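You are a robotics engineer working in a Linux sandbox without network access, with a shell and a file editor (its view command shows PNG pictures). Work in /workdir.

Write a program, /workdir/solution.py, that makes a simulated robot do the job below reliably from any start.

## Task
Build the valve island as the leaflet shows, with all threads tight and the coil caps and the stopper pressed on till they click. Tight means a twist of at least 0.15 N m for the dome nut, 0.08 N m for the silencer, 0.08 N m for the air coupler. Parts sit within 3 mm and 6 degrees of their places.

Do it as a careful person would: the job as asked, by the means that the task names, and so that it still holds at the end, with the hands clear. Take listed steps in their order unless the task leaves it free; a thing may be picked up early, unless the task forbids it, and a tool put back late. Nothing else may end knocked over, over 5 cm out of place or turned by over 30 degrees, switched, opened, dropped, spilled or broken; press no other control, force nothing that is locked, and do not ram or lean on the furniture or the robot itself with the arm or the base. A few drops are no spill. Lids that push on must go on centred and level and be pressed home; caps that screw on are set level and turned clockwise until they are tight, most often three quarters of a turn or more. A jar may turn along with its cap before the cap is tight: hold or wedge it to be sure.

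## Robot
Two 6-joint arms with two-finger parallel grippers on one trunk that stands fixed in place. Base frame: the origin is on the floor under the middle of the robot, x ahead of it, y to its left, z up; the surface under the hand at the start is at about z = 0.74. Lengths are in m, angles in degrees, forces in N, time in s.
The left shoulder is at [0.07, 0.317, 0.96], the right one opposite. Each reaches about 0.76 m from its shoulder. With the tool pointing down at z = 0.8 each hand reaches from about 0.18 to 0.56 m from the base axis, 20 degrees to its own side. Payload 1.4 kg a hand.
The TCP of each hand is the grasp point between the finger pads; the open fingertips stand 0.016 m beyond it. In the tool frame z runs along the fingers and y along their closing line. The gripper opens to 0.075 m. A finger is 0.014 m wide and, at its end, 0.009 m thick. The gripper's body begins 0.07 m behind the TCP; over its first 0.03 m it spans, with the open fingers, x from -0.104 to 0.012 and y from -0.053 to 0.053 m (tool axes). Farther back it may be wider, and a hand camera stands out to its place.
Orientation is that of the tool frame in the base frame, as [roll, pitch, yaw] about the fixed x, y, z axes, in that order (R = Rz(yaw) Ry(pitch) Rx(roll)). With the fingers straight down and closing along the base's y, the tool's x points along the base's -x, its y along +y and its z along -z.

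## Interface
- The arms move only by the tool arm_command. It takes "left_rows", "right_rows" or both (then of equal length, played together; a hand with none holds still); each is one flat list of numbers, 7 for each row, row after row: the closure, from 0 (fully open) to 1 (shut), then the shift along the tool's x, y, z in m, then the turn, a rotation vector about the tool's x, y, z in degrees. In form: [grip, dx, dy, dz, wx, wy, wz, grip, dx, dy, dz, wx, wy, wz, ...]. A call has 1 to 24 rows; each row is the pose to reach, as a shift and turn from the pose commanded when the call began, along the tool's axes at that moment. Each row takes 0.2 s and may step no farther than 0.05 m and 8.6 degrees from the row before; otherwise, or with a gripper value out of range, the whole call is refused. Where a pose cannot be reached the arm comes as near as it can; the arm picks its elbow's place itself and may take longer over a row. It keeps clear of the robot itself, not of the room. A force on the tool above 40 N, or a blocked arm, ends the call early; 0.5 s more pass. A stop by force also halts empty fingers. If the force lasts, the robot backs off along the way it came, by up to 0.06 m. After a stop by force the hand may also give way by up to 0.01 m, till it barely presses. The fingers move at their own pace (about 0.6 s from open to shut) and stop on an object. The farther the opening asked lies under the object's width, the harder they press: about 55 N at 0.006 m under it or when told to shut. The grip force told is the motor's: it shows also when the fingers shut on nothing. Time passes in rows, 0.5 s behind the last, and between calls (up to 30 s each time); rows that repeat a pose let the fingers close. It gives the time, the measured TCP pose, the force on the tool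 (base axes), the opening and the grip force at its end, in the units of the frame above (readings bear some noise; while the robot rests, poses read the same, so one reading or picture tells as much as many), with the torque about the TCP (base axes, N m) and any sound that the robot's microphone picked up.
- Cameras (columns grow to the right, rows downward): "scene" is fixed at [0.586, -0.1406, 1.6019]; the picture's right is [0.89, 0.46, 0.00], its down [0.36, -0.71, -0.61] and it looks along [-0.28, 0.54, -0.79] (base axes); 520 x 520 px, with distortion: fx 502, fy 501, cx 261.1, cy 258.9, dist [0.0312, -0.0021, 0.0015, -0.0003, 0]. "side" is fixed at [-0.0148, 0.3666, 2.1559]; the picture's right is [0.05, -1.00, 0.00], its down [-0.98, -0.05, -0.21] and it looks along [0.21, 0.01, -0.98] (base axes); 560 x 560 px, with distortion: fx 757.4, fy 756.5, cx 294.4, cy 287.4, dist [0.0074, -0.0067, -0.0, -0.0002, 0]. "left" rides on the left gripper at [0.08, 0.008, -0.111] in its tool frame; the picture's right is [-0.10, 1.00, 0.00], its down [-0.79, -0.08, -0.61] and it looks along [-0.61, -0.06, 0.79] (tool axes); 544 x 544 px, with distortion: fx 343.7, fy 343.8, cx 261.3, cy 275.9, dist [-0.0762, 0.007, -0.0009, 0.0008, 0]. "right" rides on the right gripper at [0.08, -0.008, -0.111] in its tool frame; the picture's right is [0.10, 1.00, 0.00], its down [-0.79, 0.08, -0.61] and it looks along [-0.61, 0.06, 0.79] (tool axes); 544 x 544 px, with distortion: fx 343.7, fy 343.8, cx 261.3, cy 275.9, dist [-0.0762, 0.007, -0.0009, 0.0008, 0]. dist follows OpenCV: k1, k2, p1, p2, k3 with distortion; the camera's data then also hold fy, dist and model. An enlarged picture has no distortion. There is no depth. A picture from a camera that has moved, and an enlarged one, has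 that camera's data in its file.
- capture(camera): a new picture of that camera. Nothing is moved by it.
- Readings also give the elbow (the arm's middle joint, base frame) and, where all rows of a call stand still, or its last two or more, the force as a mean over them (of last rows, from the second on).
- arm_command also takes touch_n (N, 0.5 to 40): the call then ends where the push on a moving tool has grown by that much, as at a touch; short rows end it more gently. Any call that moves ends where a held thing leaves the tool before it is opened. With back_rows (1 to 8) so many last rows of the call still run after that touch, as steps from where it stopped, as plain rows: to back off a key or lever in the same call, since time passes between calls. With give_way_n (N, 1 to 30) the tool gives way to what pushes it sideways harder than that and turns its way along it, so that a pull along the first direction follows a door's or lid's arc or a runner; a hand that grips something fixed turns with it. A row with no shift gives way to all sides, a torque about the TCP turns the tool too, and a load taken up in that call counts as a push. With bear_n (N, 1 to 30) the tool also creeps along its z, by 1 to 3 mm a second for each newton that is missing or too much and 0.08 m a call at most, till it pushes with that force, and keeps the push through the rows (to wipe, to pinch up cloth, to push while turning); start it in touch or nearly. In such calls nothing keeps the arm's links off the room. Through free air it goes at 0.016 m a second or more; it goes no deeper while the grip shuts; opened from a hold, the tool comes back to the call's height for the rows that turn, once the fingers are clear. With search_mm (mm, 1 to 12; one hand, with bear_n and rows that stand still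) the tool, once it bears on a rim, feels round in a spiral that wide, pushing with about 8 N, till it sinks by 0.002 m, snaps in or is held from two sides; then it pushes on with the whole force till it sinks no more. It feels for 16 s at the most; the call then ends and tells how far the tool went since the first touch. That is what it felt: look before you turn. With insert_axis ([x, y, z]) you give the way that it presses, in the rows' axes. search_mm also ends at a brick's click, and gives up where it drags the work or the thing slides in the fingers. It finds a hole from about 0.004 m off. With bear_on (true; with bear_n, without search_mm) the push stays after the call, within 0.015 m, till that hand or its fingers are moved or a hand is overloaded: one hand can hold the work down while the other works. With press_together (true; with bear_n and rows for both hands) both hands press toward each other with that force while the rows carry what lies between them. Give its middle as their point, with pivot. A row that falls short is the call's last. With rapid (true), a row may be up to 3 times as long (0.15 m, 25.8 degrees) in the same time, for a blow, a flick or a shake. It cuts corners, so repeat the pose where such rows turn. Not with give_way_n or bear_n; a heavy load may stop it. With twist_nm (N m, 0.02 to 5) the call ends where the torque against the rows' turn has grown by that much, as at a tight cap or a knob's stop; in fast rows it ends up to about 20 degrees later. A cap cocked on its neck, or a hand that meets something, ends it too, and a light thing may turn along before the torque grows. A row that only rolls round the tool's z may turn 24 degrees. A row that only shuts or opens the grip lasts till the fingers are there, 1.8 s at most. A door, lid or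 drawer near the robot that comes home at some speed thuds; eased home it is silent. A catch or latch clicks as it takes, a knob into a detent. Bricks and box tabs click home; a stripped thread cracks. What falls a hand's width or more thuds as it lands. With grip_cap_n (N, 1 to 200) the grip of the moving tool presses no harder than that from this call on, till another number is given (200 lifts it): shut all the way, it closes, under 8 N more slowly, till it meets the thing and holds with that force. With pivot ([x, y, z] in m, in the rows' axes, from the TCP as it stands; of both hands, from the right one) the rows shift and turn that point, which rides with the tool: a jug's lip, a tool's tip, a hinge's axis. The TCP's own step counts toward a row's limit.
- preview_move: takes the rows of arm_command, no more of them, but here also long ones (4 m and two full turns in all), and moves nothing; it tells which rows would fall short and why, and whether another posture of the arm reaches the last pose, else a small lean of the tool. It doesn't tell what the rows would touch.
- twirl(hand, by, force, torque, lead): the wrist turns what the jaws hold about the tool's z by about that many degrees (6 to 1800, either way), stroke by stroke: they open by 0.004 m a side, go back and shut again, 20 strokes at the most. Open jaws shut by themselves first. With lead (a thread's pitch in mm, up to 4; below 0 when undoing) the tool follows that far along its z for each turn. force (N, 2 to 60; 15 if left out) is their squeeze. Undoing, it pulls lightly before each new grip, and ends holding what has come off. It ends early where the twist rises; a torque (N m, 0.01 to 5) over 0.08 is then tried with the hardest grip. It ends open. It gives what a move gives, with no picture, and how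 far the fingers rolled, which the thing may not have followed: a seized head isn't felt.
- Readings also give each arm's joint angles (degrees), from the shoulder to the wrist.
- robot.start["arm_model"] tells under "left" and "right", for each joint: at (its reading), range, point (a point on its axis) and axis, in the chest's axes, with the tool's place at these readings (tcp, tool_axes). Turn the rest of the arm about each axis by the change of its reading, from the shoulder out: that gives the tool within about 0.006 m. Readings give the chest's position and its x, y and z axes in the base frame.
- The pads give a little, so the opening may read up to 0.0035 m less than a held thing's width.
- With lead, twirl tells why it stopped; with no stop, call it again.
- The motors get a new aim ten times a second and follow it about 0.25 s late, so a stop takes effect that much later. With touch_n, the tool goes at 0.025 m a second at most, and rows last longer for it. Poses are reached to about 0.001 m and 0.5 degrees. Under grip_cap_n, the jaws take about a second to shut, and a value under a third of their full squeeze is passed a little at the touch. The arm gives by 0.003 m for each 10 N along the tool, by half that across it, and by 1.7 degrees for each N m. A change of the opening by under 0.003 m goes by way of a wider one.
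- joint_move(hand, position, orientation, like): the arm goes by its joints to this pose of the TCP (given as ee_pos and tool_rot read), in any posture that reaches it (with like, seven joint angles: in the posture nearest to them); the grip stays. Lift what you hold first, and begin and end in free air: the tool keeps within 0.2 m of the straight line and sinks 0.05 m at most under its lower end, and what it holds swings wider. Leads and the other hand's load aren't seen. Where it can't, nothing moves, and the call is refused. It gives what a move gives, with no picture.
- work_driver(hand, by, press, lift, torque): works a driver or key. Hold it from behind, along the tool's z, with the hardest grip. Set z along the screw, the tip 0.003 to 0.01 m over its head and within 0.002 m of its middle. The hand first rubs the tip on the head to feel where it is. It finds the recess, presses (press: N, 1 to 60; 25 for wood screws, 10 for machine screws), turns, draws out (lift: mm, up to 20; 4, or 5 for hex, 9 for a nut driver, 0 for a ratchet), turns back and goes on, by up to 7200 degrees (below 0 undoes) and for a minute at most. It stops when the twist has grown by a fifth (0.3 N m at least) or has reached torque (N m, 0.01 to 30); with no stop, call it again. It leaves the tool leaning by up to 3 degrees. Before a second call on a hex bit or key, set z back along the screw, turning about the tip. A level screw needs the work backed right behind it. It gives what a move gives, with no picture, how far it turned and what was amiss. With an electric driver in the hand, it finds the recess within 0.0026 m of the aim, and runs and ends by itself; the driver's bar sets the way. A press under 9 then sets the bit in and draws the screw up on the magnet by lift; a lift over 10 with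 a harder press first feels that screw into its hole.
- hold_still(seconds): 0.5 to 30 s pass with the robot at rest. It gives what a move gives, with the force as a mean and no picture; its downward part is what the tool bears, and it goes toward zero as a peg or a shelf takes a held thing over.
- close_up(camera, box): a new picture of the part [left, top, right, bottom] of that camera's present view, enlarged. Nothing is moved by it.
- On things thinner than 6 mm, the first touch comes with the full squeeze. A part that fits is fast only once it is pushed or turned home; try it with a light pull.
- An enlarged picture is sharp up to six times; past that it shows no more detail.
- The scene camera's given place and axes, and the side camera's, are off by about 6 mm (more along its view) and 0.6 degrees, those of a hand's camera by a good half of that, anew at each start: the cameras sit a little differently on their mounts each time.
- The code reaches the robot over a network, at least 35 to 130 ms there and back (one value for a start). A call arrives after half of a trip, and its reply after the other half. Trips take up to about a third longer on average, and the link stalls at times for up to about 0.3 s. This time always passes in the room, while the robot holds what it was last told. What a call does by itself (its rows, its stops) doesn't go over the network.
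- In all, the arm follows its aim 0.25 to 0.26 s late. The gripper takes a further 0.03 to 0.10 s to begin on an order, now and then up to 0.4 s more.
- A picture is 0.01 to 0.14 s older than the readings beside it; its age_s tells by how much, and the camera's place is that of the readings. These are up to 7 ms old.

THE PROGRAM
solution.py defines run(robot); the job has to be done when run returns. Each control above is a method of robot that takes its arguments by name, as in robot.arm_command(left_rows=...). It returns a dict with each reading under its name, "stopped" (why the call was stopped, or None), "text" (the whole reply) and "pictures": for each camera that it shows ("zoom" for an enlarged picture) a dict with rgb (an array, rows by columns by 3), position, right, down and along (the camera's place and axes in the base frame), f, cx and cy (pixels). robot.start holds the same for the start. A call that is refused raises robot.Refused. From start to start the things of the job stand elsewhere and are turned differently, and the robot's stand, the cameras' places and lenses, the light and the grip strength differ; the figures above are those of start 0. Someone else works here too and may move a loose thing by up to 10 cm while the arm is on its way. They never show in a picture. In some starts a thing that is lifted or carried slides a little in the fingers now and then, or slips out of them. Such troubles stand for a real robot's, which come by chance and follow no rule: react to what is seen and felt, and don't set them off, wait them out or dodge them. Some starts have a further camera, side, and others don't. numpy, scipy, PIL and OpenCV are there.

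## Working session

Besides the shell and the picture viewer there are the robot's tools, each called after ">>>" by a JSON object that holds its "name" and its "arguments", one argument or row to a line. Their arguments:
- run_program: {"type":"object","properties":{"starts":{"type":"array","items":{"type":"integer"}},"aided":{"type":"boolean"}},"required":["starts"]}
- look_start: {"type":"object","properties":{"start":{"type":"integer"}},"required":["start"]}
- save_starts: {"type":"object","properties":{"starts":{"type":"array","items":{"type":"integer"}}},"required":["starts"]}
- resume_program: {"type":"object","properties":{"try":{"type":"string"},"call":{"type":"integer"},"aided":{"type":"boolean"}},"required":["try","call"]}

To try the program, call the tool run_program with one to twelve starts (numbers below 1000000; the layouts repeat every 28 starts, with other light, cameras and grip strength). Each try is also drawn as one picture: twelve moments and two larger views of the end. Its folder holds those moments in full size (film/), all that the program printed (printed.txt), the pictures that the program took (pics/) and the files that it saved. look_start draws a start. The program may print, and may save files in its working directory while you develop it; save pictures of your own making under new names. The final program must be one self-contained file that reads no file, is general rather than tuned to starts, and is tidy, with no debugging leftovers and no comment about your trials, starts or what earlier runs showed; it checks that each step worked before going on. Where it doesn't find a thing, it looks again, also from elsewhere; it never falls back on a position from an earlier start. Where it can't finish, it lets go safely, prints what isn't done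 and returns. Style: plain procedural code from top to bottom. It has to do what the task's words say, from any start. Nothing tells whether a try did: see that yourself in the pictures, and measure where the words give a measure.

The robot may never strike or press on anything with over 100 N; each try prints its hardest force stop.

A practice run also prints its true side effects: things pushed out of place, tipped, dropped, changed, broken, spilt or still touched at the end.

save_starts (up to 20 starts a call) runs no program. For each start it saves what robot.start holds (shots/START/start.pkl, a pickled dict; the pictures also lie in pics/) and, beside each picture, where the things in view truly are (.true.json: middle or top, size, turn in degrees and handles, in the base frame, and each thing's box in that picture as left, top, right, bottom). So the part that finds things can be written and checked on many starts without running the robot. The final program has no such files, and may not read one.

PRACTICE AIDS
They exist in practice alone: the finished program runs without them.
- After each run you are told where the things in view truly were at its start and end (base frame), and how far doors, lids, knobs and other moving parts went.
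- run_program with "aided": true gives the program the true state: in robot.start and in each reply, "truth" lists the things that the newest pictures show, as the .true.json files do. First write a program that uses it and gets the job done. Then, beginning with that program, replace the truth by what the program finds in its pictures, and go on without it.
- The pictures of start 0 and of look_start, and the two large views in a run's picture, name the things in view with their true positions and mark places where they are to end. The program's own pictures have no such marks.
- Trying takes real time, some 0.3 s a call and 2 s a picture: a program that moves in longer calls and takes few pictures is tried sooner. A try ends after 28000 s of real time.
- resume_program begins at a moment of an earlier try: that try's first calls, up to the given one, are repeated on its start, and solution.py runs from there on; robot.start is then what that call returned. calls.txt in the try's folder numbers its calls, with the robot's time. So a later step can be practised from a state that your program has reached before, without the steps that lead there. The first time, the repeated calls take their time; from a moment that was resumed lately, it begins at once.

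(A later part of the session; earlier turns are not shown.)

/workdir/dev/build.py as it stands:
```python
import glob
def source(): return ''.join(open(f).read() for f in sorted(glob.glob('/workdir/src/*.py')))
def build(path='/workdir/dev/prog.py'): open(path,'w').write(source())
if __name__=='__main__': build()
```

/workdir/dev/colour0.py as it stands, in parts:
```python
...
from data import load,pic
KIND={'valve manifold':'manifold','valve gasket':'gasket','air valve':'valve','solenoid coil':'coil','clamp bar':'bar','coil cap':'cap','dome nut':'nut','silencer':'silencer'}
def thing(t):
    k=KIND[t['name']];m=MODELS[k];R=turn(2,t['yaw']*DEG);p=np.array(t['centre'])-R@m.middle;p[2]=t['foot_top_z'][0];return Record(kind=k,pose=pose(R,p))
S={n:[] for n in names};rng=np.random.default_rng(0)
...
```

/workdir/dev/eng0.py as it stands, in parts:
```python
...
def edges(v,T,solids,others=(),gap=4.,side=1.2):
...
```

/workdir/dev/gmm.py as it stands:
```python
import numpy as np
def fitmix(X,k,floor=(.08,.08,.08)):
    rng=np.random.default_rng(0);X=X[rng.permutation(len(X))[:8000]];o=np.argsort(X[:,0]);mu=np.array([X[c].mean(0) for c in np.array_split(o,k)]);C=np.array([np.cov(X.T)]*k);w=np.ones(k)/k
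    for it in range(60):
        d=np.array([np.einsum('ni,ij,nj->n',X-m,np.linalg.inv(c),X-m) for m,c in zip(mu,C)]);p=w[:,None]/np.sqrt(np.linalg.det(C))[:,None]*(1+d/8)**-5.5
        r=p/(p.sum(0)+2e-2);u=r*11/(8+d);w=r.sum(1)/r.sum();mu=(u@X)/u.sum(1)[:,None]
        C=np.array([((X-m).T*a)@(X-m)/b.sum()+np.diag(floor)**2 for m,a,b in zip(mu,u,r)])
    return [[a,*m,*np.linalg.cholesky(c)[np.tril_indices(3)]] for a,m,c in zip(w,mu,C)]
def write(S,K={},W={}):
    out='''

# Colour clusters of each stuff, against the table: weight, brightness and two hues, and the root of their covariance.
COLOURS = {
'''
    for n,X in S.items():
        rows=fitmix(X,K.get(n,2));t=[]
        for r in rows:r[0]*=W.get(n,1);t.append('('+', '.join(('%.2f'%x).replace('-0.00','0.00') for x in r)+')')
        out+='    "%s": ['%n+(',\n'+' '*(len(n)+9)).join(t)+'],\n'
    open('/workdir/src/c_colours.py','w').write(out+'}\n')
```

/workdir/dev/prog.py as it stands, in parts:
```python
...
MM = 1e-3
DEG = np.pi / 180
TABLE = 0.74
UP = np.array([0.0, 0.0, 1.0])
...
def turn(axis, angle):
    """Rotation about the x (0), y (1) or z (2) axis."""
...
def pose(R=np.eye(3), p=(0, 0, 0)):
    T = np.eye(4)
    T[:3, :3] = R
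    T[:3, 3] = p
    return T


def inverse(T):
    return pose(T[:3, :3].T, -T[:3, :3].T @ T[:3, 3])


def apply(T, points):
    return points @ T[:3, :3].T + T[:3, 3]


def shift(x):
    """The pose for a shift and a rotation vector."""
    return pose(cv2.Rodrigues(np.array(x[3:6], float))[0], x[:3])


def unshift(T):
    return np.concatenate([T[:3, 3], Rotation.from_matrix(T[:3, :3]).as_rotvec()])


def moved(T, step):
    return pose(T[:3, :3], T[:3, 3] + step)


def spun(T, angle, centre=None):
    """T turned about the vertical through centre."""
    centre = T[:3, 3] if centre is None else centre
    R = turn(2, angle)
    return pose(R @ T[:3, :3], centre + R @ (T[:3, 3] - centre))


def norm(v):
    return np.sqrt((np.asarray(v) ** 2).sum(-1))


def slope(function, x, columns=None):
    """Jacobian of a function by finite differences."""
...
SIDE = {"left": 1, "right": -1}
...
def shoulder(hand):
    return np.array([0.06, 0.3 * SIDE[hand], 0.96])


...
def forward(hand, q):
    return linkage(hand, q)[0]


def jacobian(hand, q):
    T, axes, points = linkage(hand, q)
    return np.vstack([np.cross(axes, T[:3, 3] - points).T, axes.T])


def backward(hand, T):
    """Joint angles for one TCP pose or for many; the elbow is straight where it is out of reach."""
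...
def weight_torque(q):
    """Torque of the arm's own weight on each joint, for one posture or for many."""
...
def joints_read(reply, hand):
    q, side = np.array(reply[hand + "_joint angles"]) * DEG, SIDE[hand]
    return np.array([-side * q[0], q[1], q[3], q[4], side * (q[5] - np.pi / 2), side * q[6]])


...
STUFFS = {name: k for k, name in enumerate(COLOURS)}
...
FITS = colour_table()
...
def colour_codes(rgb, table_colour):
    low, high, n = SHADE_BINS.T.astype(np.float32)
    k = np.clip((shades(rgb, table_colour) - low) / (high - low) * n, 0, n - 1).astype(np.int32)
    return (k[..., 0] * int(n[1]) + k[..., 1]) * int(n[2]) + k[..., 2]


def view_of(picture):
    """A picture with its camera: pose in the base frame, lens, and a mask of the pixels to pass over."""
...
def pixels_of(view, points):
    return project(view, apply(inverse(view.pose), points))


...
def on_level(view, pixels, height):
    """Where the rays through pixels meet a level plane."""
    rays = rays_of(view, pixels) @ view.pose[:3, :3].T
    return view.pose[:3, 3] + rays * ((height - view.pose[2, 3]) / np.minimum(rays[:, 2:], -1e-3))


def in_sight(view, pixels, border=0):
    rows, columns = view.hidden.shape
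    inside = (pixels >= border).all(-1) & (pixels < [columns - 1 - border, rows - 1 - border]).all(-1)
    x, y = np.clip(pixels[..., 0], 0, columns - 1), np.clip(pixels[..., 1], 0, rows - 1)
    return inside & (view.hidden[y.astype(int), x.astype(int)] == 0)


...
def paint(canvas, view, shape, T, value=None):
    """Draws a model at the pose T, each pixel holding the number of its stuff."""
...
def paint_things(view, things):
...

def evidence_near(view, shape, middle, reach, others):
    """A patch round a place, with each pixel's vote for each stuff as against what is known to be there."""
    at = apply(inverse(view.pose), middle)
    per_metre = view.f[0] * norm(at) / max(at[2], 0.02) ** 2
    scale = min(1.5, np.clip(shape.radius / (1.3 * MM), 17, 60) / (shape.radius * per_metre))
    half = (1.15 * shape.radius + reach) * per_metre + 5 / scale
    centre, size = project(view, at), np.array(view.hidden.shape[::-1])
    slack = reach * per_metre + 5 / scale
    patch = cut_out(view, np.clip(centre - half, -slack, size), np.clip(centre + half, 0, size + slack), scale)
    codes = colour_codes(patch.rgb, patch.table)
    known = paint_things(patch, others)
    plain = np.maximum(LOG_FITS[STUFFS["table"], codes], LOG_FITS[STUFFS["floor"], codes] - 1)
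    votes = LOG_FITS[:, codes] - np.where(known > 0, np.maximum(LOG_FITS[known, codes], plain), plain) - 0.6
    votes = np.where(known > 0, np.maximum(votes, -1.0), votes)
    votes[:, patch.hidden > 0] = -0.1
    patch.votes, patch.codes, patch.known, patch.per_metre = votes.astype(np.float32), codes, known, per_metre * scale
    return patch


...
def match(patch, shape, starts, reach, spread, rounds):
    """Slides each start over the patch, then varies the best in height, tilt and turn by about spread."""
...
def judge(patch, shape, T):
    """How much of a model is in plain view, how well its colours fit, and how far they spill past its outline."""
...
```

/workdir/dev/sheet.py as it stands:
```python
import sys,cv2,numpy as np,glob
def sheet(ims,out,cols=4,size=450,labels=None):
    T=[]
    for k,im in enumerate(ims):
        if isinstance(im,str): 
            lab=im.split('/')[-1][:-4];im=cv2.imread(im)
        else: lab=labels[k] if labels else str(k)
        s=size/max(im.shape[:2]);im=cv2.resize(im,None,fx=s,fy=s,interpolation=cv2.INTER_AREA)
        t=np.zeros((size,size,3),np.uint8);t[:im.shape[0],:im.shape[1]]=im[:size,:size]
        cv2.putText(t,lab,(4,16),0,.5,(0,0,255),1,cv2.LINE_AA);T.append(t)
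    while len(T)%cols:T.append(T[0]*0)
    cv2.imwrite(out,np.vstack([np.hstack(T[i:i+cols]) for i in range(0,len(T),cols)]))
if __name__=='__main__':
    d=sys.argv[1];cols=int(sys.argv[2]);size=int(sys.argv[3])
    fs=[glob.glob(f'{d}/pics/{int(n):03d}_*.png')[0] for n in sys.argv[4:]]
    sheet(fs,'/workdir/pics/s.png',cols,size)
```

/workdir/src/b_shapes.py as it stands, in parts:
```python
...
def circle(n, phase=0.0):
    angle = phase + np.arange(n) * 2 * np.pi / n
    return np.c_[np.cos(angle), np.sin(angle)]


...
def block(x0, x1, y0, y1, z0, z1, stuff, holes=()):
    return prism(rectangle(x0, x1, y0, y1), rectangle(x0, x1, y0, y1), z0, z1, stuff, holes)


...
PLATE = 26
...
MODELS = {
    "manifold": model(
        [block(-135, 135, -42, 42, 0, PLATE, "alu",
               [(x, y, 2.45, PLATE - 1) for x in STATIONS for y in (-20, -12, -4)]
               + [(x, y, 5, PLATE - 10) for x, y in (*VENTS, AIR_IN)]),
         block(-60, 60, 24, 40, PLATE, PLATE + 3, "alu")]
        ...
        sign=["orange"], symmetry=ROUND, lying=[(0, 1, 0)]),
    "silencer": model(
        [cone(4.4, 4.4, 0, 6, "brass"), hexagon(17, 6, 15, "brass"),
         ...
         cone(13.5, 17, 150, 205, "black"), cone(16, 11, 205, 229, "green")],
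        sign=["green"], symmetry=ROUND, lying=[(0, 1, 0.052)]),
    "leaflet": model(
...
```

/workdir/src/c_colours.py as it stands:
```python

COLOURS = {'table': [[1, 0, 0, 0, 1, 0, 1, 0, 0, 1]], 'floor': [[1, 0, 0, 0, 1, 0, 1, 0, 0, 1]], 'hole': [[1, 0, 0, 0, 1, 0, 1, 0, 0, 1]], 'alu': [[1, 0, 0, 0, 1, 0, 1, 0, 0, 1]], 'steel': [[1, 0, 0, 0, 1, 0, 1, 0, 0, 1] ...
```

```bash
cd /workdir; cat > /tmp/a.py <<'E'
import sys,pickle;sys.path.insert(0,'/workdir/dev')
from gmm import *
S=pickle.load(open('dev/col0.pkl','rb'));rng=np.random.default_rng(0)
S['floor']=rng.normal(size=(500,3))*[.25,.1,.1]+[-.15,.6,0]
for n in 'blue brass green amber orange copper'.split(): s=S[n];S[n]=s[abs(s[:,1:]).max(1)>1.2]
s=S['hole'];S['hole']=s[abs(s[:,1:]).max(1)<.8]
del S['grip']
write(S,dict(floor=1,copper=1,red=1,slate=1,wood=1),dict(table=5,hole=.6))
E
python3 /tmp/a.py; cat src/c_colours.py
cat > src/e_calibration.py <<'E'


# ---------------------------------------------------------------- where the arms and the work truly are
#
# One Kalman filter holds the errors of both arms and their cameras, the manifold's place,
# and the pose of the one part being handled (in the base frame, or in the tool's once it is held).

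OFFSET, FLEX, SLACK, MOUNT, DRIFT, JITTER = (slice(k, k + 6) for k in range(0, 36, 6))
STAND = slice(36, 39)
ARM_STATE = {"left": slice(0, 39), "right": slice(39, 78)}
MANIFOLD, PART = slice(78, 81), slice(81, 87)
DRIFT_SIZE = np.array([0.08, 0.08, 0.1, 0.15, 0.15, 0.15]) * DEG
JITTER_SIZE = 0.045 * DEG
ARM_DOUBT = np.r_[np.full(6, 2.2 * DEG), np.array([0.01, 0.1, 0.15, 0.6, 0.6, 0.01]) * DEG, np.full(6, 0.05 * DEG),
                  np.full(3, 2.5 * MM), np.full(3, 0.35 * DEG), DRIFT_SIZE, np.full(6, JITTER_SIZE), np.array([1, 1, 2.5]) * MM]
ARM_USUAL = np.r_[np.zeros(12), np.array([0.1, 0.08, 0.05, 0.05, 0.08, 0.08]) * DEG, np.zeros(21)]


def camera_mount(hand, start):
    """The camera's nominal pose in the tool frame."""
    side = SIDE[hand]
    R = np.array([[-0.0974 * side, -0.7869, -0.6094], [0.9952, -0.077 * side, -0.0597 * side], [0, -0.6123, 0.7906]])
    u, _, vt = np.linalg.svd(R)
    return pose(u @ vt, [0.0804, 0.0078 * side, -0.1114])


def joint_error(x, hand, q, lean):
    """True joint angles less those read; lean tells which way each joint last turned."""
    own = x[ARM_STATE[hand]]
    return own[OFFSET] + own[FLEX] * weight_torque(q) - own[SLACK] * lean + own[DRIFT] + own[JITTER]


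def tool_pose(cell, hand, x=None, q=None):
    x, arm = cell.x if x is None else x, cell.arms[hand]
    q = arm.q if q is None else q
    return moved(forward(hand, q + joint_error(x, hand, q, arm.lean)), x[ARM_STATE[hand]][STAND])


def camera_in_tool(cell, hand, x=None):
    return cell.arms[hand].mount @ shift((cell.x if x is None else x)[ARM_STATE[hand]][MOUNT])


def camera_pose(cell, hand, x=None):
    return tool_pose(cell, hand, x) @ camera_in_tool(cell, hand, x)


def manifold_pose(cell, x=None):
    dx, dy, angle = (cell.x if x is None else x)[MANIFOLD]
    return cell.manifold_start @ pose(turn(2, angle), [dx, dy, 0])


def part_pose(cell, x=None):
    x = cell.x if x is None else x
    T = cell.part_start @ shift(x[PART])
    return T if cell.holder is None else tool_pose(cell, cell.holder, x) @ T


def joints_for(cell, hand, T, lean=0.0):
    """The joint readings at which the tool truly stands at T (one pose or many)."""
    T = T.copy()
    T[..., :3, 3] -= cell.x[ARM_STATE[hand]][STAND]
    true = backward(hand, T)
    x = cell.x.copy()
    x[ARM_STATE[hand]][JITTER] = 0
    q = true - joint_error(x, hand, true, lean)
    q = true - joint_error(x, hand, q, lean)
    q[..., 2] = np.where(true[..., 2] > 14 * DEG, q[..., 2], 0)
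    return q


def restart(cell, where, covariance):
    cell.x[where] = 0
    cell.P[where, :] = cell.P[:, where] = 0
    cell.P[where, where] = covariance


def set_manifold(cell, T, doubt):
    cell.manifold_start = pose(turn(2, np.arctan2(T[1, 0], T[0, 0])), [T[0, 3], T[1, 3], TABLE])
    restart(cell, MANIFOLD, np.diag([doubt, doubt, doubt / 0.15]) ** 2)


def set_part(cell, T, doubt):
    """Starts to follow a part that is not held; doubt is given along and about the base axes."""
    to_own = np.kron(np.eye(2), T[:3, :3].T)
    cell.part_start, cell.holder = T, None
    restart(cell, PART, to_own @ np.diag(doubt) ** 2 @ to_own.T)


def reframe_part(cell, holder):
    """Hands the followed part over to a hand's frame, or back to the base frame."""
    def in_new_frame(x):
        return part_pose(cell, x) if holder is None else inverse(tool_pose(cell, holder, x)) @ part_pose(cell, x)
    start = in_new_frame(cell.x)
    change = np.eye(len(cell.x))
    change[PART] = slope(lambda x: unshift(inverse(start) @ in_new_frame(x)), cell.x)
    cell.P = change @ cell.P @ change.T
    cell.part_start, cell.holder = start, holder
    cell.x[PART] = 0


def loosen_part(cell, frame, doubt):
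    """Admits that the part may have moved by about doubt along and about the axes of a frame, given in the base frame."""
    own = inverse(part_pose(cell)) @ frame
    A = slope(lambda x: unshift(own @ shift(x) @ inverse(own)), np.zeros(6)) * doubt
    cell.P[PART, PART] += A @ A.T


def age_calibration(cell, hand, travel):
    """After a move the errors that belong to one posture fade, and new ones come."""
    first = ARM_STATE[hand].start
    for where, keep, size in ((DRIFT, np.exp(-travel / (50 * DEG)), DRIFT_SIZE), (JITTER, np.exp(-travel / (0.3 * DEG)), np.full(6, JITTER_SIZE))):
        k = np.arange(where.start, where.stop) + first
        cell.x[k] *= keep
        cell.P[k, :] *= keep
        cell.P[:, k] *= keep
        cell.P[k, k] += size ** 2 * (1 - keep ** 2)


def learn(cell, misfit, H, pull=0.0, limit=np.inf):
    """Corrects the filter so that misfit(x) comes near zero, weighted by H, unless that strains it beyond limit."""
    x = cell.x
    for attempt in range(2):
        A = slope(misfit, x)
        gain = np.linalg.inv(np.eye(len(H)) + H @ A @ cell.P @ A.T)
        gap = misfit(x) + A @ (cell.x - x)
        x = cell.x + cell.P @ A.T @ gain @ (pull - H @ gap)
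    strain = gap @ gain @ H @ gap
    if strain < limit:
        P = cell.P - cell.P @ A.T @ gain @ H @ A @ cell.P
        cell.x, cell.P = x, (P + P.T) / 2
    return strain


def doubt_of(cell, place):
    """Covariance of a pose that depends on the filter's state, in that pose's own frame."""
    back = inverse(place(cell.x))
    A = slope(lambda x: unshift(back @ place(x)), cell.x)
    return A @ cell.P @ A.T


def learn_fit(cell, place, fit, limit=np.inf):
    """Takes in an edge fit; place(x) is the pose in the camera's frame that the filter expects."""
    middle = fit.edges.points.mean(0)
    size = np.sqrt((norm(fit.edges.points - middle) ** 2).mean())
    ray = middle - inverse(fit.pose)[:3, 3]
    floor = np.diag(np.r_[np.full(3, 0.1 * MM), np.full(3, 0.15 * MM / size + 0.05 * DEG)]) ** 2
    floor[:3, :3] += np.outer(ray, ray) * (0.1 * MM / size) ** 2
    about = slope(lambda x: unshift(pose(p=middle) @ shift(x) @ pose(p=-middle)), np.zeros(6))
    soften = np.linalg.inv(np.eye(6) + fit.H @ about @ floor @ about.T)
    back = inverse(fit.pose)
    return learn(cell, lambda x: unshift(back @ place(x)), soften @ fit.H, soften @ fit.pull, limit)
E
cat > src/f_motion.py <<'E'


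# ---------------------------------------------------------------- moving the soft arms
#
# A joint rests off its command by a bias and by its friction. A second filter learns both for each arm,
# with the shifts that the controller adds to its aim, and each row is commanded that much beyond its goal.

LAG_USUAL = np.r_[np.zeros(15), np.array([0.33, 0.6, 0.45, 0.62, 0.62, 0.52]) * DEG, np.array([0.06, 0.05, 0.1]) * DEG]
LAG_DOUBT = np.r_[np.full(3, 3 * MM), np.full(3, 0.3 * DEG), np.array([0.1, 0.3, 0.3, 0.3, 0.3, 0.3, 0.06, 0.1, 0.5]) * DEG,
                  np.array([0.12, 0.25, 0.2, 0.2, 0.2, 0.2, 0.025, 0.03, 0.1]) * DEG]
AIM_LOST = np.diag(np.r_[np.full(3, 10 * MM), np.full(3, 1.5 * DEG)]) ** 2
PRESLIDING = 0.13 * DEG
WRIST_DELAY = np.array([0, 0, 0, 1, 1, 1]) * 0.4
NO_PUSH = np.zeros(6)


def lag_terms(q, lean):
    """The lag of each joint behind its command is this matrix times the arm's lag parameters."""
    load = np.diag(weight_torque(q))[:, 1:4]
    return np.hstack([np.zeros((6, 6)), np.eye(6), load, -np.diag(lean), -abs(load) * np.reshape(lean, (6, 1))])


def new_arm(hand, start):
    q = joints_read(start, hand)
    return Record(q=q, aim=forward(hand, q), lean=np.zeros(6), opening=FULL_OPENING, width=start[hand + "_gripper_width"],
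                  lag=LAG_USUAL.copy(), lag_doubt=np.diag(LAG_DOUBT) ** 2, mount=camera_mount(hand, start),
                  force=np.zeros(3), moment=np.zeros(3), calibrated=False, table=None)


def learn_lag(arm, hand, run_in, free):
    """Compares where the joints came to rest with their command; run_in is each joint's last one-way stretch."""
    command = backward(hand, arm.aim)
    friction = -lag_terms(arm.q, np.ones(6))[:, 15:] @ arm.lag[15:]
    if free:
        A = lag_terms(arm.q, arm.lean)
        A[:, :6] = np.linalg.pinv(jacobian(hand, command), 0.01)
        gap = arm.q - command - A @ arm.lag
        noise = np.diag(0.13 * DEG + friction * np.exp(-run_in / (0.7 * DEG))) ** 2
        if gap @ np.linalg.solve(A @ arm.lag_doubt @ A.T + noise, gap) > 18:
            arm.lag_doubt[:3, :3] += AIM_LOST[:3, :3]
        gain = arm.lag_doubt @ A.T @ np.linalg.inv(A @ arm.lag_doubt @ A.T + noise)
        arm.lag = arm.lag + gain @ gap
        arm.lag_doubt = arm.lag_doubt - gain @ A @ arm.lag_doubt
        arm.aim = pose(shift(arm.lag[:6])[:3, :3] @ arm.aim[:3, :3], arm.aim[:3, 3] + arm.lag[:3])
        arm.lag[:6] = 0
    bias = lag_terms(arm.q, np.zeros(6)) @ arm.lag
    felt = np.clip((backward(hand, arm.aim) + bias - arm.q) / np.maximum(friction, 0.1 * DEG), -1, 1)
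    arm.lean = np.where(run_in > 1.5 * DEG, arm.lean, felt) if free else felt


def take_readings(cell, reply):
    cell.clock = reply["clock"]
    for hand, arm in cell.arms.items():
        q = joints_read(reply, hand)
        age_calibration(cell, hand, norm(q - arm.q))
        arm.q, arm.width = q, reply[hand + "_gripper_width"]
        arm.force = np.array(reply.get(hand + "_mean force", reply[hand + "_ft_force"]))
        arm.moment = np.array(reply[hand + "_moment"])


def row(q, opening=None, push=NO_PUSH):
    """One row of a move: joint readings to reach, the fingers' opening, and a force and torque to exert."""
    return Record(q=q, opening=opening, push=push)


def drive(cell, hand, rows, free=True, **options):
    """Plays rows; free tells that they end touching nothing. Gives the replies' text and why it stopped."""
    arm = cell.arms[hand]
    q, lean, last, opening = arm.q, arm.lean, arm.aim, arm.opening
    steps, run_in, rate = [], np.zeros(6), np.zeros(6)
    reach = 3 if options.get("rapid") else 1
    for r in rows:
        step = r.q - q
        run_in = np.where(step * lean >= 0, run_in, 0) + abs(step)
        q, lean = r.q, np.clip(lean + step / PRESLIDING, -1, 1)
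        command = q - lag_terms(q, lean) @ arm.lag + WRIST_DELAY * step * (r is not rows[-1])
        if r.push.any():
            command = command + jacobian(hand, q).T @ r.push / STIFFNESS
        goal = forward(hand, np.clip(command, LOWEST - [0, 0, 6 * DEG, 0, 0, 0], HIGHEST))
        opening = opening if r.opening is None else r.opening
        gap = unshift(inverse(last) @ goal)
        n = int(max(norm(gap[:3]) / 0.049, norm(gap[3:]) / (8.5 * DEG)) / reach) + 1
        steps += [(last @ shift(gap * (k + 1) / n), opening) for k in range(n)]
        last = goal
    travel, text = norm(q - arm.q), ""
    for first in range(0, len(steps), 24):
        numbers, back, began = [], inverse(arm.aim), cell.clock
        for goal, opening in steps[first:first + 24]:
            x = unshift(back @ goal)
            numbers += [np.clip(1 - opening / FULL_OPENING, 0, 1), *x[:3], *(x[3:] / DEG)]
        reply = cell.robot.arm_command(**{hand + "_rows": [float(x) for x in numbers]}, **options)
        take_readings(cell, reply)
        arm.aim, arm.opening = goal, opening
        text += reply["text"]
        if reply["stopped"]:
            arm.aim = forward(hand, arm.q)
            arm.lag_doubt[:6, :6] += AIM_LOST
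            arm.lean = np.zeros(6)
            return Record(text=text, stopped=reply["stopped"])
    arm.lean = lean
    arm.lag_doubt += np.diag(np.r_[np.full(3, 0.2 * MM), np.zeros(3), np.full(6, 0.12 * DEG * np.sqrt(travel + 0.02)), np.zeros(12)]) ** 2
    learn_lag(arm, hand, run_in, free)
    return Record(text=text, stopped=None)


def straight(cell, hand, start, end, steps):
    """Joint readings along a straight line between two true tool poses; steps are fractions of the way."""
    turning = unshift(inverse(start) @ end)[3:]
    poses = np.array([pose(start[:3, :3] @ shift([0, 0, 0, *turning * k])[:3, :3], start[:3, 3] + (end - start)[:3, 3] * k)
                      for k in [0.0, *steps]])
    lean = np.clip(np.diff(joints_for(cell, hand, poses), axis=0) / PRESLIDING, -1, 1)
    return list(joints_for(cell, hand, poses[1:], lean))


def paced(length, first, top, last):
    """Fractions of a way for rows whose steps grow from first up to top and shrink again to last."""
    marks, step = [0.0], first / 2
    while marks[-1] < length:
        step = min(2 * step, top, max(last, (length - marks[-1]) / 2.2))
        marks.append(marks[-1] + step)
    return np.array(marks[1:] or [1.0]) / (marks[-1] or 1.0)


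def swing(hand, start, end):
    """Joint readings on the direct way between two postures, one for each row."""
    poses = [forward(hand, start + (end - start) * k / 6) for k in range(7)]
    gaps = np.array([unshift(inverse(a) @ b) for a, b in zip(poses, poses[1:])])
    n = int(6 * max(norm(gaps[:, :3]).max() / 0.045, norm(gaps[:, 3:]).max() / (7.8 * DEG))) + 1
    return [start + (end - start) * (k + 1) / n for k in range(n)]
E
```

```text
# Colour clusters of each stuff, against the table: weight, brightness and two hues, and the root of their covariance.
COLOURS = {
    "table": [(0.39, -0.53, 0.09, -0.13, 0.15, -0.06, 0.17, 0.00, -0.02, 0.14),
              (4.61, -0.01, -0.05, -0.07, 0.15, 0.00, 0.11, 0.00, -0.01, 0.12)],
    "floor": [(1.00, -0.18, 0.61, 0.00, 0.25, 0.00, 0.12, 0.00, 0.00, 0.13)],
    "hole": [(0.26, -1.65, 0.15, -0.17, 0.17, 0.00, 0.25, -0.01, -0.01, 0.24),
             (0.34, -0.80, 0.15, -0.33, 0.49, 0.02, 0.16, 0.01, 0.02, 0.18)],
    "alu": [(0.13, -0.42, 0.06, -0.23, 0.18, -0.06, 0.18, -0.02, -0.02, 0.13),
            (0.87, 0.24, 0.17, -0.35, 0.15, 0.02, 0.10, 0.06, 0.02, 0.14)],
    "steel": [(0.40, -0.49, 0.09, -0.42, 0.15, -0.01, 0.15, 0.00, 0.03, 0.17),
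              (0.60, -0.09, 0.14, -0.37, 0.29, 0.03, 0.12, 0.06, 0.01, 0.14)],
    "white": [(0.39, -0.10, 0.21, 0.13, 0.25, 0.03, 0.13, 0.03, 0.03, 0.16),
              (0.61, 0.36, 0.25, 0.04, 0.15, 0.01, 0.13, -0.02, 0.04, 0.15)],
    "blue": [(0.84, -0.69, -1.46, -1.99, 0.22, -0.04, 0.22, -0.03, 0.11, 0.11),
             (0.16, -0.65, -0.87, -1.52, 0.26, 0.06, 0.21, 0.04, 0.11, 0.15)],
    "brass": [(0.28, -0.48, 1.00, 1.72, 0.22, -0.04, 0.18, -0.07, 0.17, 0.21),
              (0.72, -0.46, 1.27, 2.27, 0.27, -0.09, 0.14, -0.09, 0.10, 0.19)],
    "green": [(0.21, -0.58, -1.78, 1.30, 0.29, 0.14, 0.25, -0.11, -0.19, 0.14),
              (0.79, -0.46, -2.23, 1.69, 0.13, 0.01, 0.16, -0.01, -0.09, 0.11)],
    "black": [(0.09, -1.11, 0.26, 0.07, 0.23, 0.21, 0.36, 0.18, 0.30, 0.25),
              (0.91, -0.92, 0.13, -0.29, 0.23, 0.02, 0.17, -0.02, -0.05, 0.20)],
    "amber": [(0.23, -0.51, 1.40, 1.77, 0.32, -0.04, 0.17, 0.00, 0.20, 0.17),
              (0.77, -0.27, 1.59, 2.23, 0.24, -0.04, 0.12, 0.01, 0.08, 0.16)],
    "orange": [(0.37, -0.70, 2.22, 1.74, 0.24, -0.07, 0.27, -0.06, 0.38, 0.19),
               (0.63, -0.27, 2.32, 2.11, 0.13, -0.02, 0.13, -0.03, 0.07, 0.20)],
    "copper": [(1.00, -0.55, 1.75, 1.98, 0.23, -0.03, 0.14, 0.03, 0.01, 0.15)],
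    "red": [(1.00, -0.83, 2.64, 0.23, 0.23, -0.03, 0.19, -0.02, 0.05, 0.17)],
    "wood": [(1.00, -0.03, 1.06, 1.53, 0.16, -0.03, 0.17, 0.00, 0.03, 0.16)],
    "slate": [(1.00, -0.32, -0.06, -0.37, 0.20, 0.00, 0.14, 0.00, -0.01, 0.19)],
}
```

```bash
cd /workdir; sed -i 's/        sign=\["green"\], symmetry=ROUND, lying=\[(0, 1, 0.052)\]),/        sign=["black"], symmetry=ROUND, lying=[(0, 1, 0.052)]),/' src/b_shapes.py
cat > src/g_finding.py <<'E'


# ---------------------------------------------------------------- finding things

WANTED = {"gasket": 3, "valve": 3, "bar": 1, "nut": 2, "coil": 3, "cap": 3, "silencer": 2, "coupler": 1, "stopper": 1}
SUPPORTS = {"long rest": 6 * MM, "wide rest": 6 * MM, "holder": 16 * MM, "manifold": PLATE * MM}
SEARCH_ORDER = (("long rest", "wide rest"), ("holder",),
                ("gasket", "valve", "nut", "coil", "cap", "silencer", "coupler", "stopper"), ("bar", "driver"))


def table_colour(view, middle, reach):
    """The commonest colour in a square of the table's plane."""
    grid = np.stack(np.meshgrid(*[np.linspace(-reach, reach, 60)] * 2, [0]), -1).reshape(-1, 3)
    pixels = pixels_of(view, grid + [middle[0], middle[1], TABLE])
    pixels = pixels[in_sight(view, pixels)].astype(int)
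    if len(pixels) < 100:
        return None
    colours = cv2.blur(view.rgb, (3, 3))[pixels[:, 1], pixels[:, 0]].astype(float) + 1
    logs = np.log(colours)
    features = np.c_[logs.mean(1) / 0.2, np.diff(logs) / 0.02]
    near = norm(features[:, None] - features[::7]) < 1
    bright = logs[::7].mean(1) > np.percentile(logs.mean(1), 90) - 0.7
    mode = (near.sum(0) * bright * np.exp(features[::7, 1] * 0.25)).argmax()
    return np.median(colours[near[:, mode]], 0)


def resting(shape, up, yaw=0.0):
    """A model's pose with one of its own directions up, its lowest point at height 0."""
    R = turn(2, yaw) @ Rotation.align_vectors([UP], [up / norm(up)])[0].as_matrix()
    return pose(R, [0, 0, -(shape.corners @ R[2]).min()])


def resting_poses(kind):
    """Groups of poses, one group for each way that a thing may stand or lie."""
    shape = MODELS[kind]
    step = np.clip(9 * MM / shape.radius, 5 * DEG, 20 * DEG)
    groups = []
    for up in [UP, *shape.lying][kind == "driver":]:
        repeats = shape.symmetry if abs(up[2]) == 1 or kind == "bar" else 1
        yaws = np.arange(0, 2 * np.pi / repeats - 1e-6, step) if repeats else [0]
        groups.append([spun(resting(shape, up), yaw, np.zeros(3)) for yaw in yaws])
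    return groups


RESTING = {kind: resting_poses(kind) for kind in MODELS}


def middle_of(thing):
    return apply(thing.pose, MODELS[thing.kind].middle)


def support_levels(view, pixel, things):
    """The heights at which something seen at a pixel may stand."""
    levels = []
    for thing in things:
        if thing.kind in SUPPORTS:
            own = apply(inverse(thing.pose), on_level(view, pixel, TABLE + SUPPORTS[thing.kind] + 5 * MM)[0])
            if (abs(own[:2]) < MODELS[thing.kind].corners[:, :2].max(0) + 5 * MM).all():
                levels.append(TABLE + SUPPORTS[thing.kind])
    return [TABLE] + levels


def explain_blob(view, kind, pixel, things):
    """The best pose of one kind of thing for a blob of its tell-tale colour."""
    shape = MODELS[kind]
    marks = [s for s in shape.solids if s.stuff in shape.sign]
    anchor = np.average([s.middle for s in marks], 0, [s.radius ** 2 for s in marks])
    reach = 7 * MM + 0.35 * max(s.radius for s in marks)
    middle = on_level(view, pixel, TABLE + anchor[2])[0]
    patch = evidence_near(view, shape, middle, reach, things, norm(anchor - shape.middle) + 6 * MM)
    found = []
    for level in [TABLE] if kind in SUPPORTS else support_levels(view, pixel, things):
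        for k, group in enumerate(RESTING[kind]):
            height = level + apply(group[0], anchor)[2]
            at = on_level(view, pixel, height)[0]
            starts = [moved(T, at - apply(T, anchor)) for T in group]
            score, T = match(patch, shape, starts, reach, [0, 0, 0, 0], 0)
            found.append((score * (0.93 if k else 1) * (1 if level == TABLE else 0.98), k, T))
    found.sort(key=lambda entry: -entry[0])
    if found[0][0] <= 0:
        return None
    results = []
    for score, k, T in [entry for entry in found[:2] if entry[0] > 0.8 * found[0][0]]:
        score, T = match(patch, shape, [T], 2 * MM, [0, 0, 0, 6 * MM / shape.radius], 14)
        results.append((score * (0.93 if k else 1), T))
    thing = Record(kind=kind, pose=max(results, key=lambda r: r[0])[1], placed=False, misses=0, reach=reach)
    if kind in WANTED and crowded(thing, things):
        thing.pose = match(patch, shape, [thing.pose], 2 * MM, [6 * MM, *[min(8 * MM / shape.radius, 0.2)] * 3], 60)[1]
    thing.rating = judge(patch, shape, thing.pose)
    return thing


def convincing(rating):
    return rating.seen > 0.3 and rating.fit > 0.62 + 0.15 * (1 - rating.seen) and rating.spill < 0.3 and rating.worth > 0


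def rate(view, thing, others, reach=0.0):
    """Judges a thing in a view, after sliding it by up to reach onto its colours."""
    shape = MODELS[thing.kind]
    patch = evidence_near(view, shape, middle_of(thing), reach + 2 * MM, others)
    T = match(patch, shape, [thing.pose], reach, [0, 0, 0, 0], 0)[1] if reach else thing.pose
    return judge(patch, shape, T), T


def blobs(view, codes, stuff, things, least, most):
    """Middles of the blobs of one stuff that lie on the table within reach and that no known thing explains."""
    known = paint_things(view, things)
    fits = FITS[STUFFS[stuff], codes]
    kernel = np.ones((3, 3), np.uint8)
    explained = cv2.dilate(((known > 0) & (FITS[known, codes] > 0.3 * fits)).astype(np.uint8), kernel)
    explained |= cv2.dilate((known == STUFFS[stuff]).astype(np.uint8), kernel, iterations=2)
    mask = cv2.morphologyEx(((fits > 0.6) & (explained == 0) & (view.hidden == 0)).astype(np.uint8), cv2.MORPH_OPEN, kernel)
    _, _, boxes, middles = cv2.connectedComponentsWithStats(mask)
    ground = (FITS[STUFFS["table"], codes] > 0.5) | (paint_things(view, [t for t in things if t.kind != "leaflet"]) > 0)
    for (x, y, w, h, area), pixel in zip(boxes[1:], middles[1:]):
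        place = on_level(view, pixel, TABLE + 0.01)[0]
        per_metre = view.f[0] / norm(place - view.pose[:3, 3])
        if not least < area / (per_metre * MM) ** 2 < most or min(norm((place - shoulder(hand))[:2]) for hand in SIDE) > 0.95:
            continue
        m = int(0.04 * per_metre)
        box = np.s_[max(y - m, 0):y + h + m, max(x - m, 0):x + w + m]
        if ground[box].sum() > 0.25 * (view.hidden[box] == 0).sum():
            yield pixel


def discover(view, things, groups=SEARCH_ORDER):
    """New things that a view shows, besides the known ones."""
    codes = colour_codes(cv2.blur(view.rgb, (3, 3)), view.table)
    new = []
    for kinds in groups:
        guesses = []
        for stuff in {MODELS[kind].sign[0] for kind in kinds}:
            least = 500 if stuff in ("wood", "slate") else 150 if stuff == "black" else 14
            for pixel in blobs(view, codes, stuff, things + new, least, 16000):
                guesses += [explain_blob(view, kind, pixel, things + new) for kind in kinds if stuff in MODELS[kind].sign]
        for guess in sorted((g for g in guesses if g and convincing(g.rating)), key=lambda g: -g.rating.worth * g.rating.fit ** 2):
            guess.rating = rate(view, guess, things + new)[0]
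            if convincing(guess.rating):
                new.append(guess)
    return new


def find_leaflet(view, things):
    """The leaflet stands beyond the work and faces it."""
    shape, work = MODELS["leaflet"], things[0].pose
    away = work[:3, 1] * np.sign(work[0, 1])
    middle = work[:3, 3] + 0.35 * away
    patch = evidence_near(view, shape, middle + 0.1 * UP, 0.15, things)
    heading = np.arctan2(away[1], away[0]) - np.pi / 2
    starts = [pose(turn(2, heading + angle * DEG), middle + back * away) for angle in range(-20, 21, 5) for back in (-0.04, 0.04)]
    T = match(patch, shape, starts, 0.07, [0, 0, 0, 4 * DEG], 25)[1]
    return Record(kind="leaflet", pose=T, placed=False, misses=0, rating=judge(patch, shape, T))


# ---------------------------------------------------------------- things as obstacles

def columns_of(thing):
    """Upright columns that hold a thing: x, y, cosine and sine of the turn, half sizes, rounding, top."""
    solids, T = MODELS[thing.kind].solids, thing.pose
    if thing.kind == "leaflet":
        solids = [block(-211, 211, 150 * k / 8, 220, 0, 260 * (k + 1) / 8, "white") for k in range(8)]
    columns = []
    for solid in solids:
        corners = apply(T, solid.corners)
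        if solid.round is not None and abs(T[2, 2]) > 0.99:
            columns.append([*corners.mean(0)[:2], 1, 0, 0, 0, solid.round[2:].max(), corners[:, 2].max()])
            continue
        (x, y), (w, h), angle = cv2.minAreaRect((corners[:, :2] / MM).astype(np.float32))
        columns.append([x * MM, y * MM, np.cos(angle * DEG), np.sin(angle * DEG), w * MM / 2, h * MM / 2, 0, corners[:, 2].max()])
    return np.array(columns)


def gap_to(columns, points):
    """How far each point is from the nearest column."""
    dx, dy = points[..., :1] - columns[:, 0], points[..., 1:2] - columns[:, 1]
    a = abs(dx * columns[:, 2] + dy * columns[:, 3]) - columns[:, 4]
    b = abs(dy * columns[:, 2] - dx * columns[:, 3]) - columns[:, 5]
    aside = np.hypot(np.maximum(a, 0), np.maximum(b, 0)) + np.minimum(np.maximum(a, b), 0) - columns[:, 6]
    return np.maximum(aside, points[..., 2:] - columns[:, 7]).min(-1, initial=1.0)


def crowded(thing, things):
    """Whether a thing lies so near another that it may rest on it."""
    others = [columns_of(t) for t in things if t is not thing and t.kind != "leaflet"]
    corners = apply(thing.pose, MODELS[thing.kind].corners)
    points = np.vstack([corners + (corners[::-1] - corners) * k for k in np.linspace(0, 0.5, 8)]) * [1, 1, 0]
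    return bool(others) and gap_to(np.vstack(others), points).min() < 2 * MM
E
python3 - <<'E'
p='/workdir/src/d_vision.py';s=open(p).read()
s=s.replace("def evidence_near(view, shape, middle, reach, others):","def evidence_near(view, shape, middle, reach, others, extra=0.0):")
s=s.replace("half = (1.15 * shape.radius + reach) * per_metre + 5 / scale","half = (1.15 * shape.radius + reach + extra) * per_metre + 5 / scale")
open(p,'w').write(s)
E
cat > dev/util.py <<'E'
import sys,pickle,json,time,glob,os;sys.path.insert(0,'/workdir/dev')
import build;build.build()
from prog import *
import prog
from sheet import sheet
np.set_printoptions(precision=2,suppress=True,linewidth=170)
KIND={'valve manifold':'manifold','valve gasket':'gasket','air valve':'valve','solenoid coil':'coil','clamp bar':'bar','coil cap':'cap','dome nut':'nut','silencer':'silencer','air coupler':'coupler'}
def tthing(t):
    k=KIND[t['name']];m=MODELS[k];R=turn(2,t['yaw']*DEG);p=np.array(t['centre'])-R@m.middle;p[2]=t['foot_top_z'][0];return Record(kind=k,pose=pose(R,p),tilt=t['tilt'],centre=np.array(t['centre']),placed=False,misses=0)
def truth(k):
    out={}
    for f in glob.glob(f'/workdir/shots/{k%28}/pics/*.true.json'):
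        for t in json.load(open(f))['things']:
            if t['name'] in KIND:out[tuple(t['centre'])]=tthing(t)
    return sorted(out.values(),key=lambda t:t.kind!='manifold')
def overlay(v,things,k=1,text=True):
    im=cv2.resize(v.rgb[:,:,::-1],None,fx=k,fy=k,interpolation=cv2.INTER_CUBIC);u=Record(**vars(v));u.f=v.f*k;u.c=(v.c+.5)*k-.5
    for t in things:
        c=paint(np.zeros(im.shape[:2],np.uint8),u,MODELS[t.kind],t.pose);e=(cv2.dilate(c,np.ones((2,2)))!=cv2.erode(c,np.ones((2,2))));im[e]=(255,0,255)
        if text and e.any():
            p=pixels_of(u,middle_of(t));r=getattr(t,'rating',None);cv2.putText(im,t.kind+('' if r is None else ' %d/%d'%(r.fit*100,r.spill*100)),(int(p[0])+8,int(p[1])-8),0,.5,(0,255,255),1,cv2.LINE_AA)
    return im
def show_edges(v,e,k=1):
    im=cv2.resize(v.rgb[:,:,::-1],None,fx=k,fy=k,interpolation=cv2.INTER_CUBIC)
    for p in e.pixels: cv2.circle(im,tuple(int(round(((x+.5)*k-.5)*16)) for x in p),10,(0,0,255),-1,cv2.LINE_AA,4)
    return im
E
cat > /tmp/a.py <<'E'
import sys;sys.path.insert(0,'/workdir/dev')
from util import *
ims=[]
for k in range(28):
    t0=time.time();v=view_of(pickle.load(open(f'shots/{k}/start.pkl','rb'))['pictures']['scene'])
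    v.table=table_colour(v,on_level(v,v.c,TABLE)[0],.25);codes=colour_codes(v.rgb,v.table)
    G=[explain_blob(v,'manifold',p,[]) for p in blobs(v,codes,'blue',[],10,3000)];G=[g for g in G if g]
    T=truth(k)[0]
    if not G:print(k,'none');ims.append(v.rgb[:,:,::-1]);continue
    g=max(G,key=lambda g:g.rating.worth);lf=find_leaflet(v,[g]);d=unshift(inverse(T.pose)@g.pose)
    print(k,v.table,len(G),(d[:2]*1e3).round(),(d[5]/DEG).round(),{a:round(float(b),2) for a,b in vars(g.rating).items()},round(time.time()-t0,1));ims.append(overlay(v,[g,lf],text=False))
sheet(ims,'pics/s.png',7,280)
E
rm -f pics/s.png; OMP_NUM_THREADS=1 python3 /tmp/a.py
```

```text
0 none
1 none
2 none
3 none
4 none
5 none
6 none
7 [136. 133. 128.] 1 [13.  6.] 1.0 {'seen': 1.0, 'fit': 0.82, 'spill': 0.0, 'worth': 11766.09} 1.3
8 none
9 none
10 none
11 [118. 125. 129.] 1 [-3. -7.] 1.0 {'seen': 1.0, 'fit': 0.79, 'spill': 0.0, 'worth': 2819.89} 1.1
12 none
13 none
14 none
15 [109. 126. 133.] 1 [-7. -1.] 1.0 {'seen': 1.0, 'fit': 0.8, 'spill': 0.0, 'worth': 13122.68} 1.1
16 none
17 none
18 none
19 none
20 none
21 none
22 none
23 none
24 none
25 none
26 none
27 none
```

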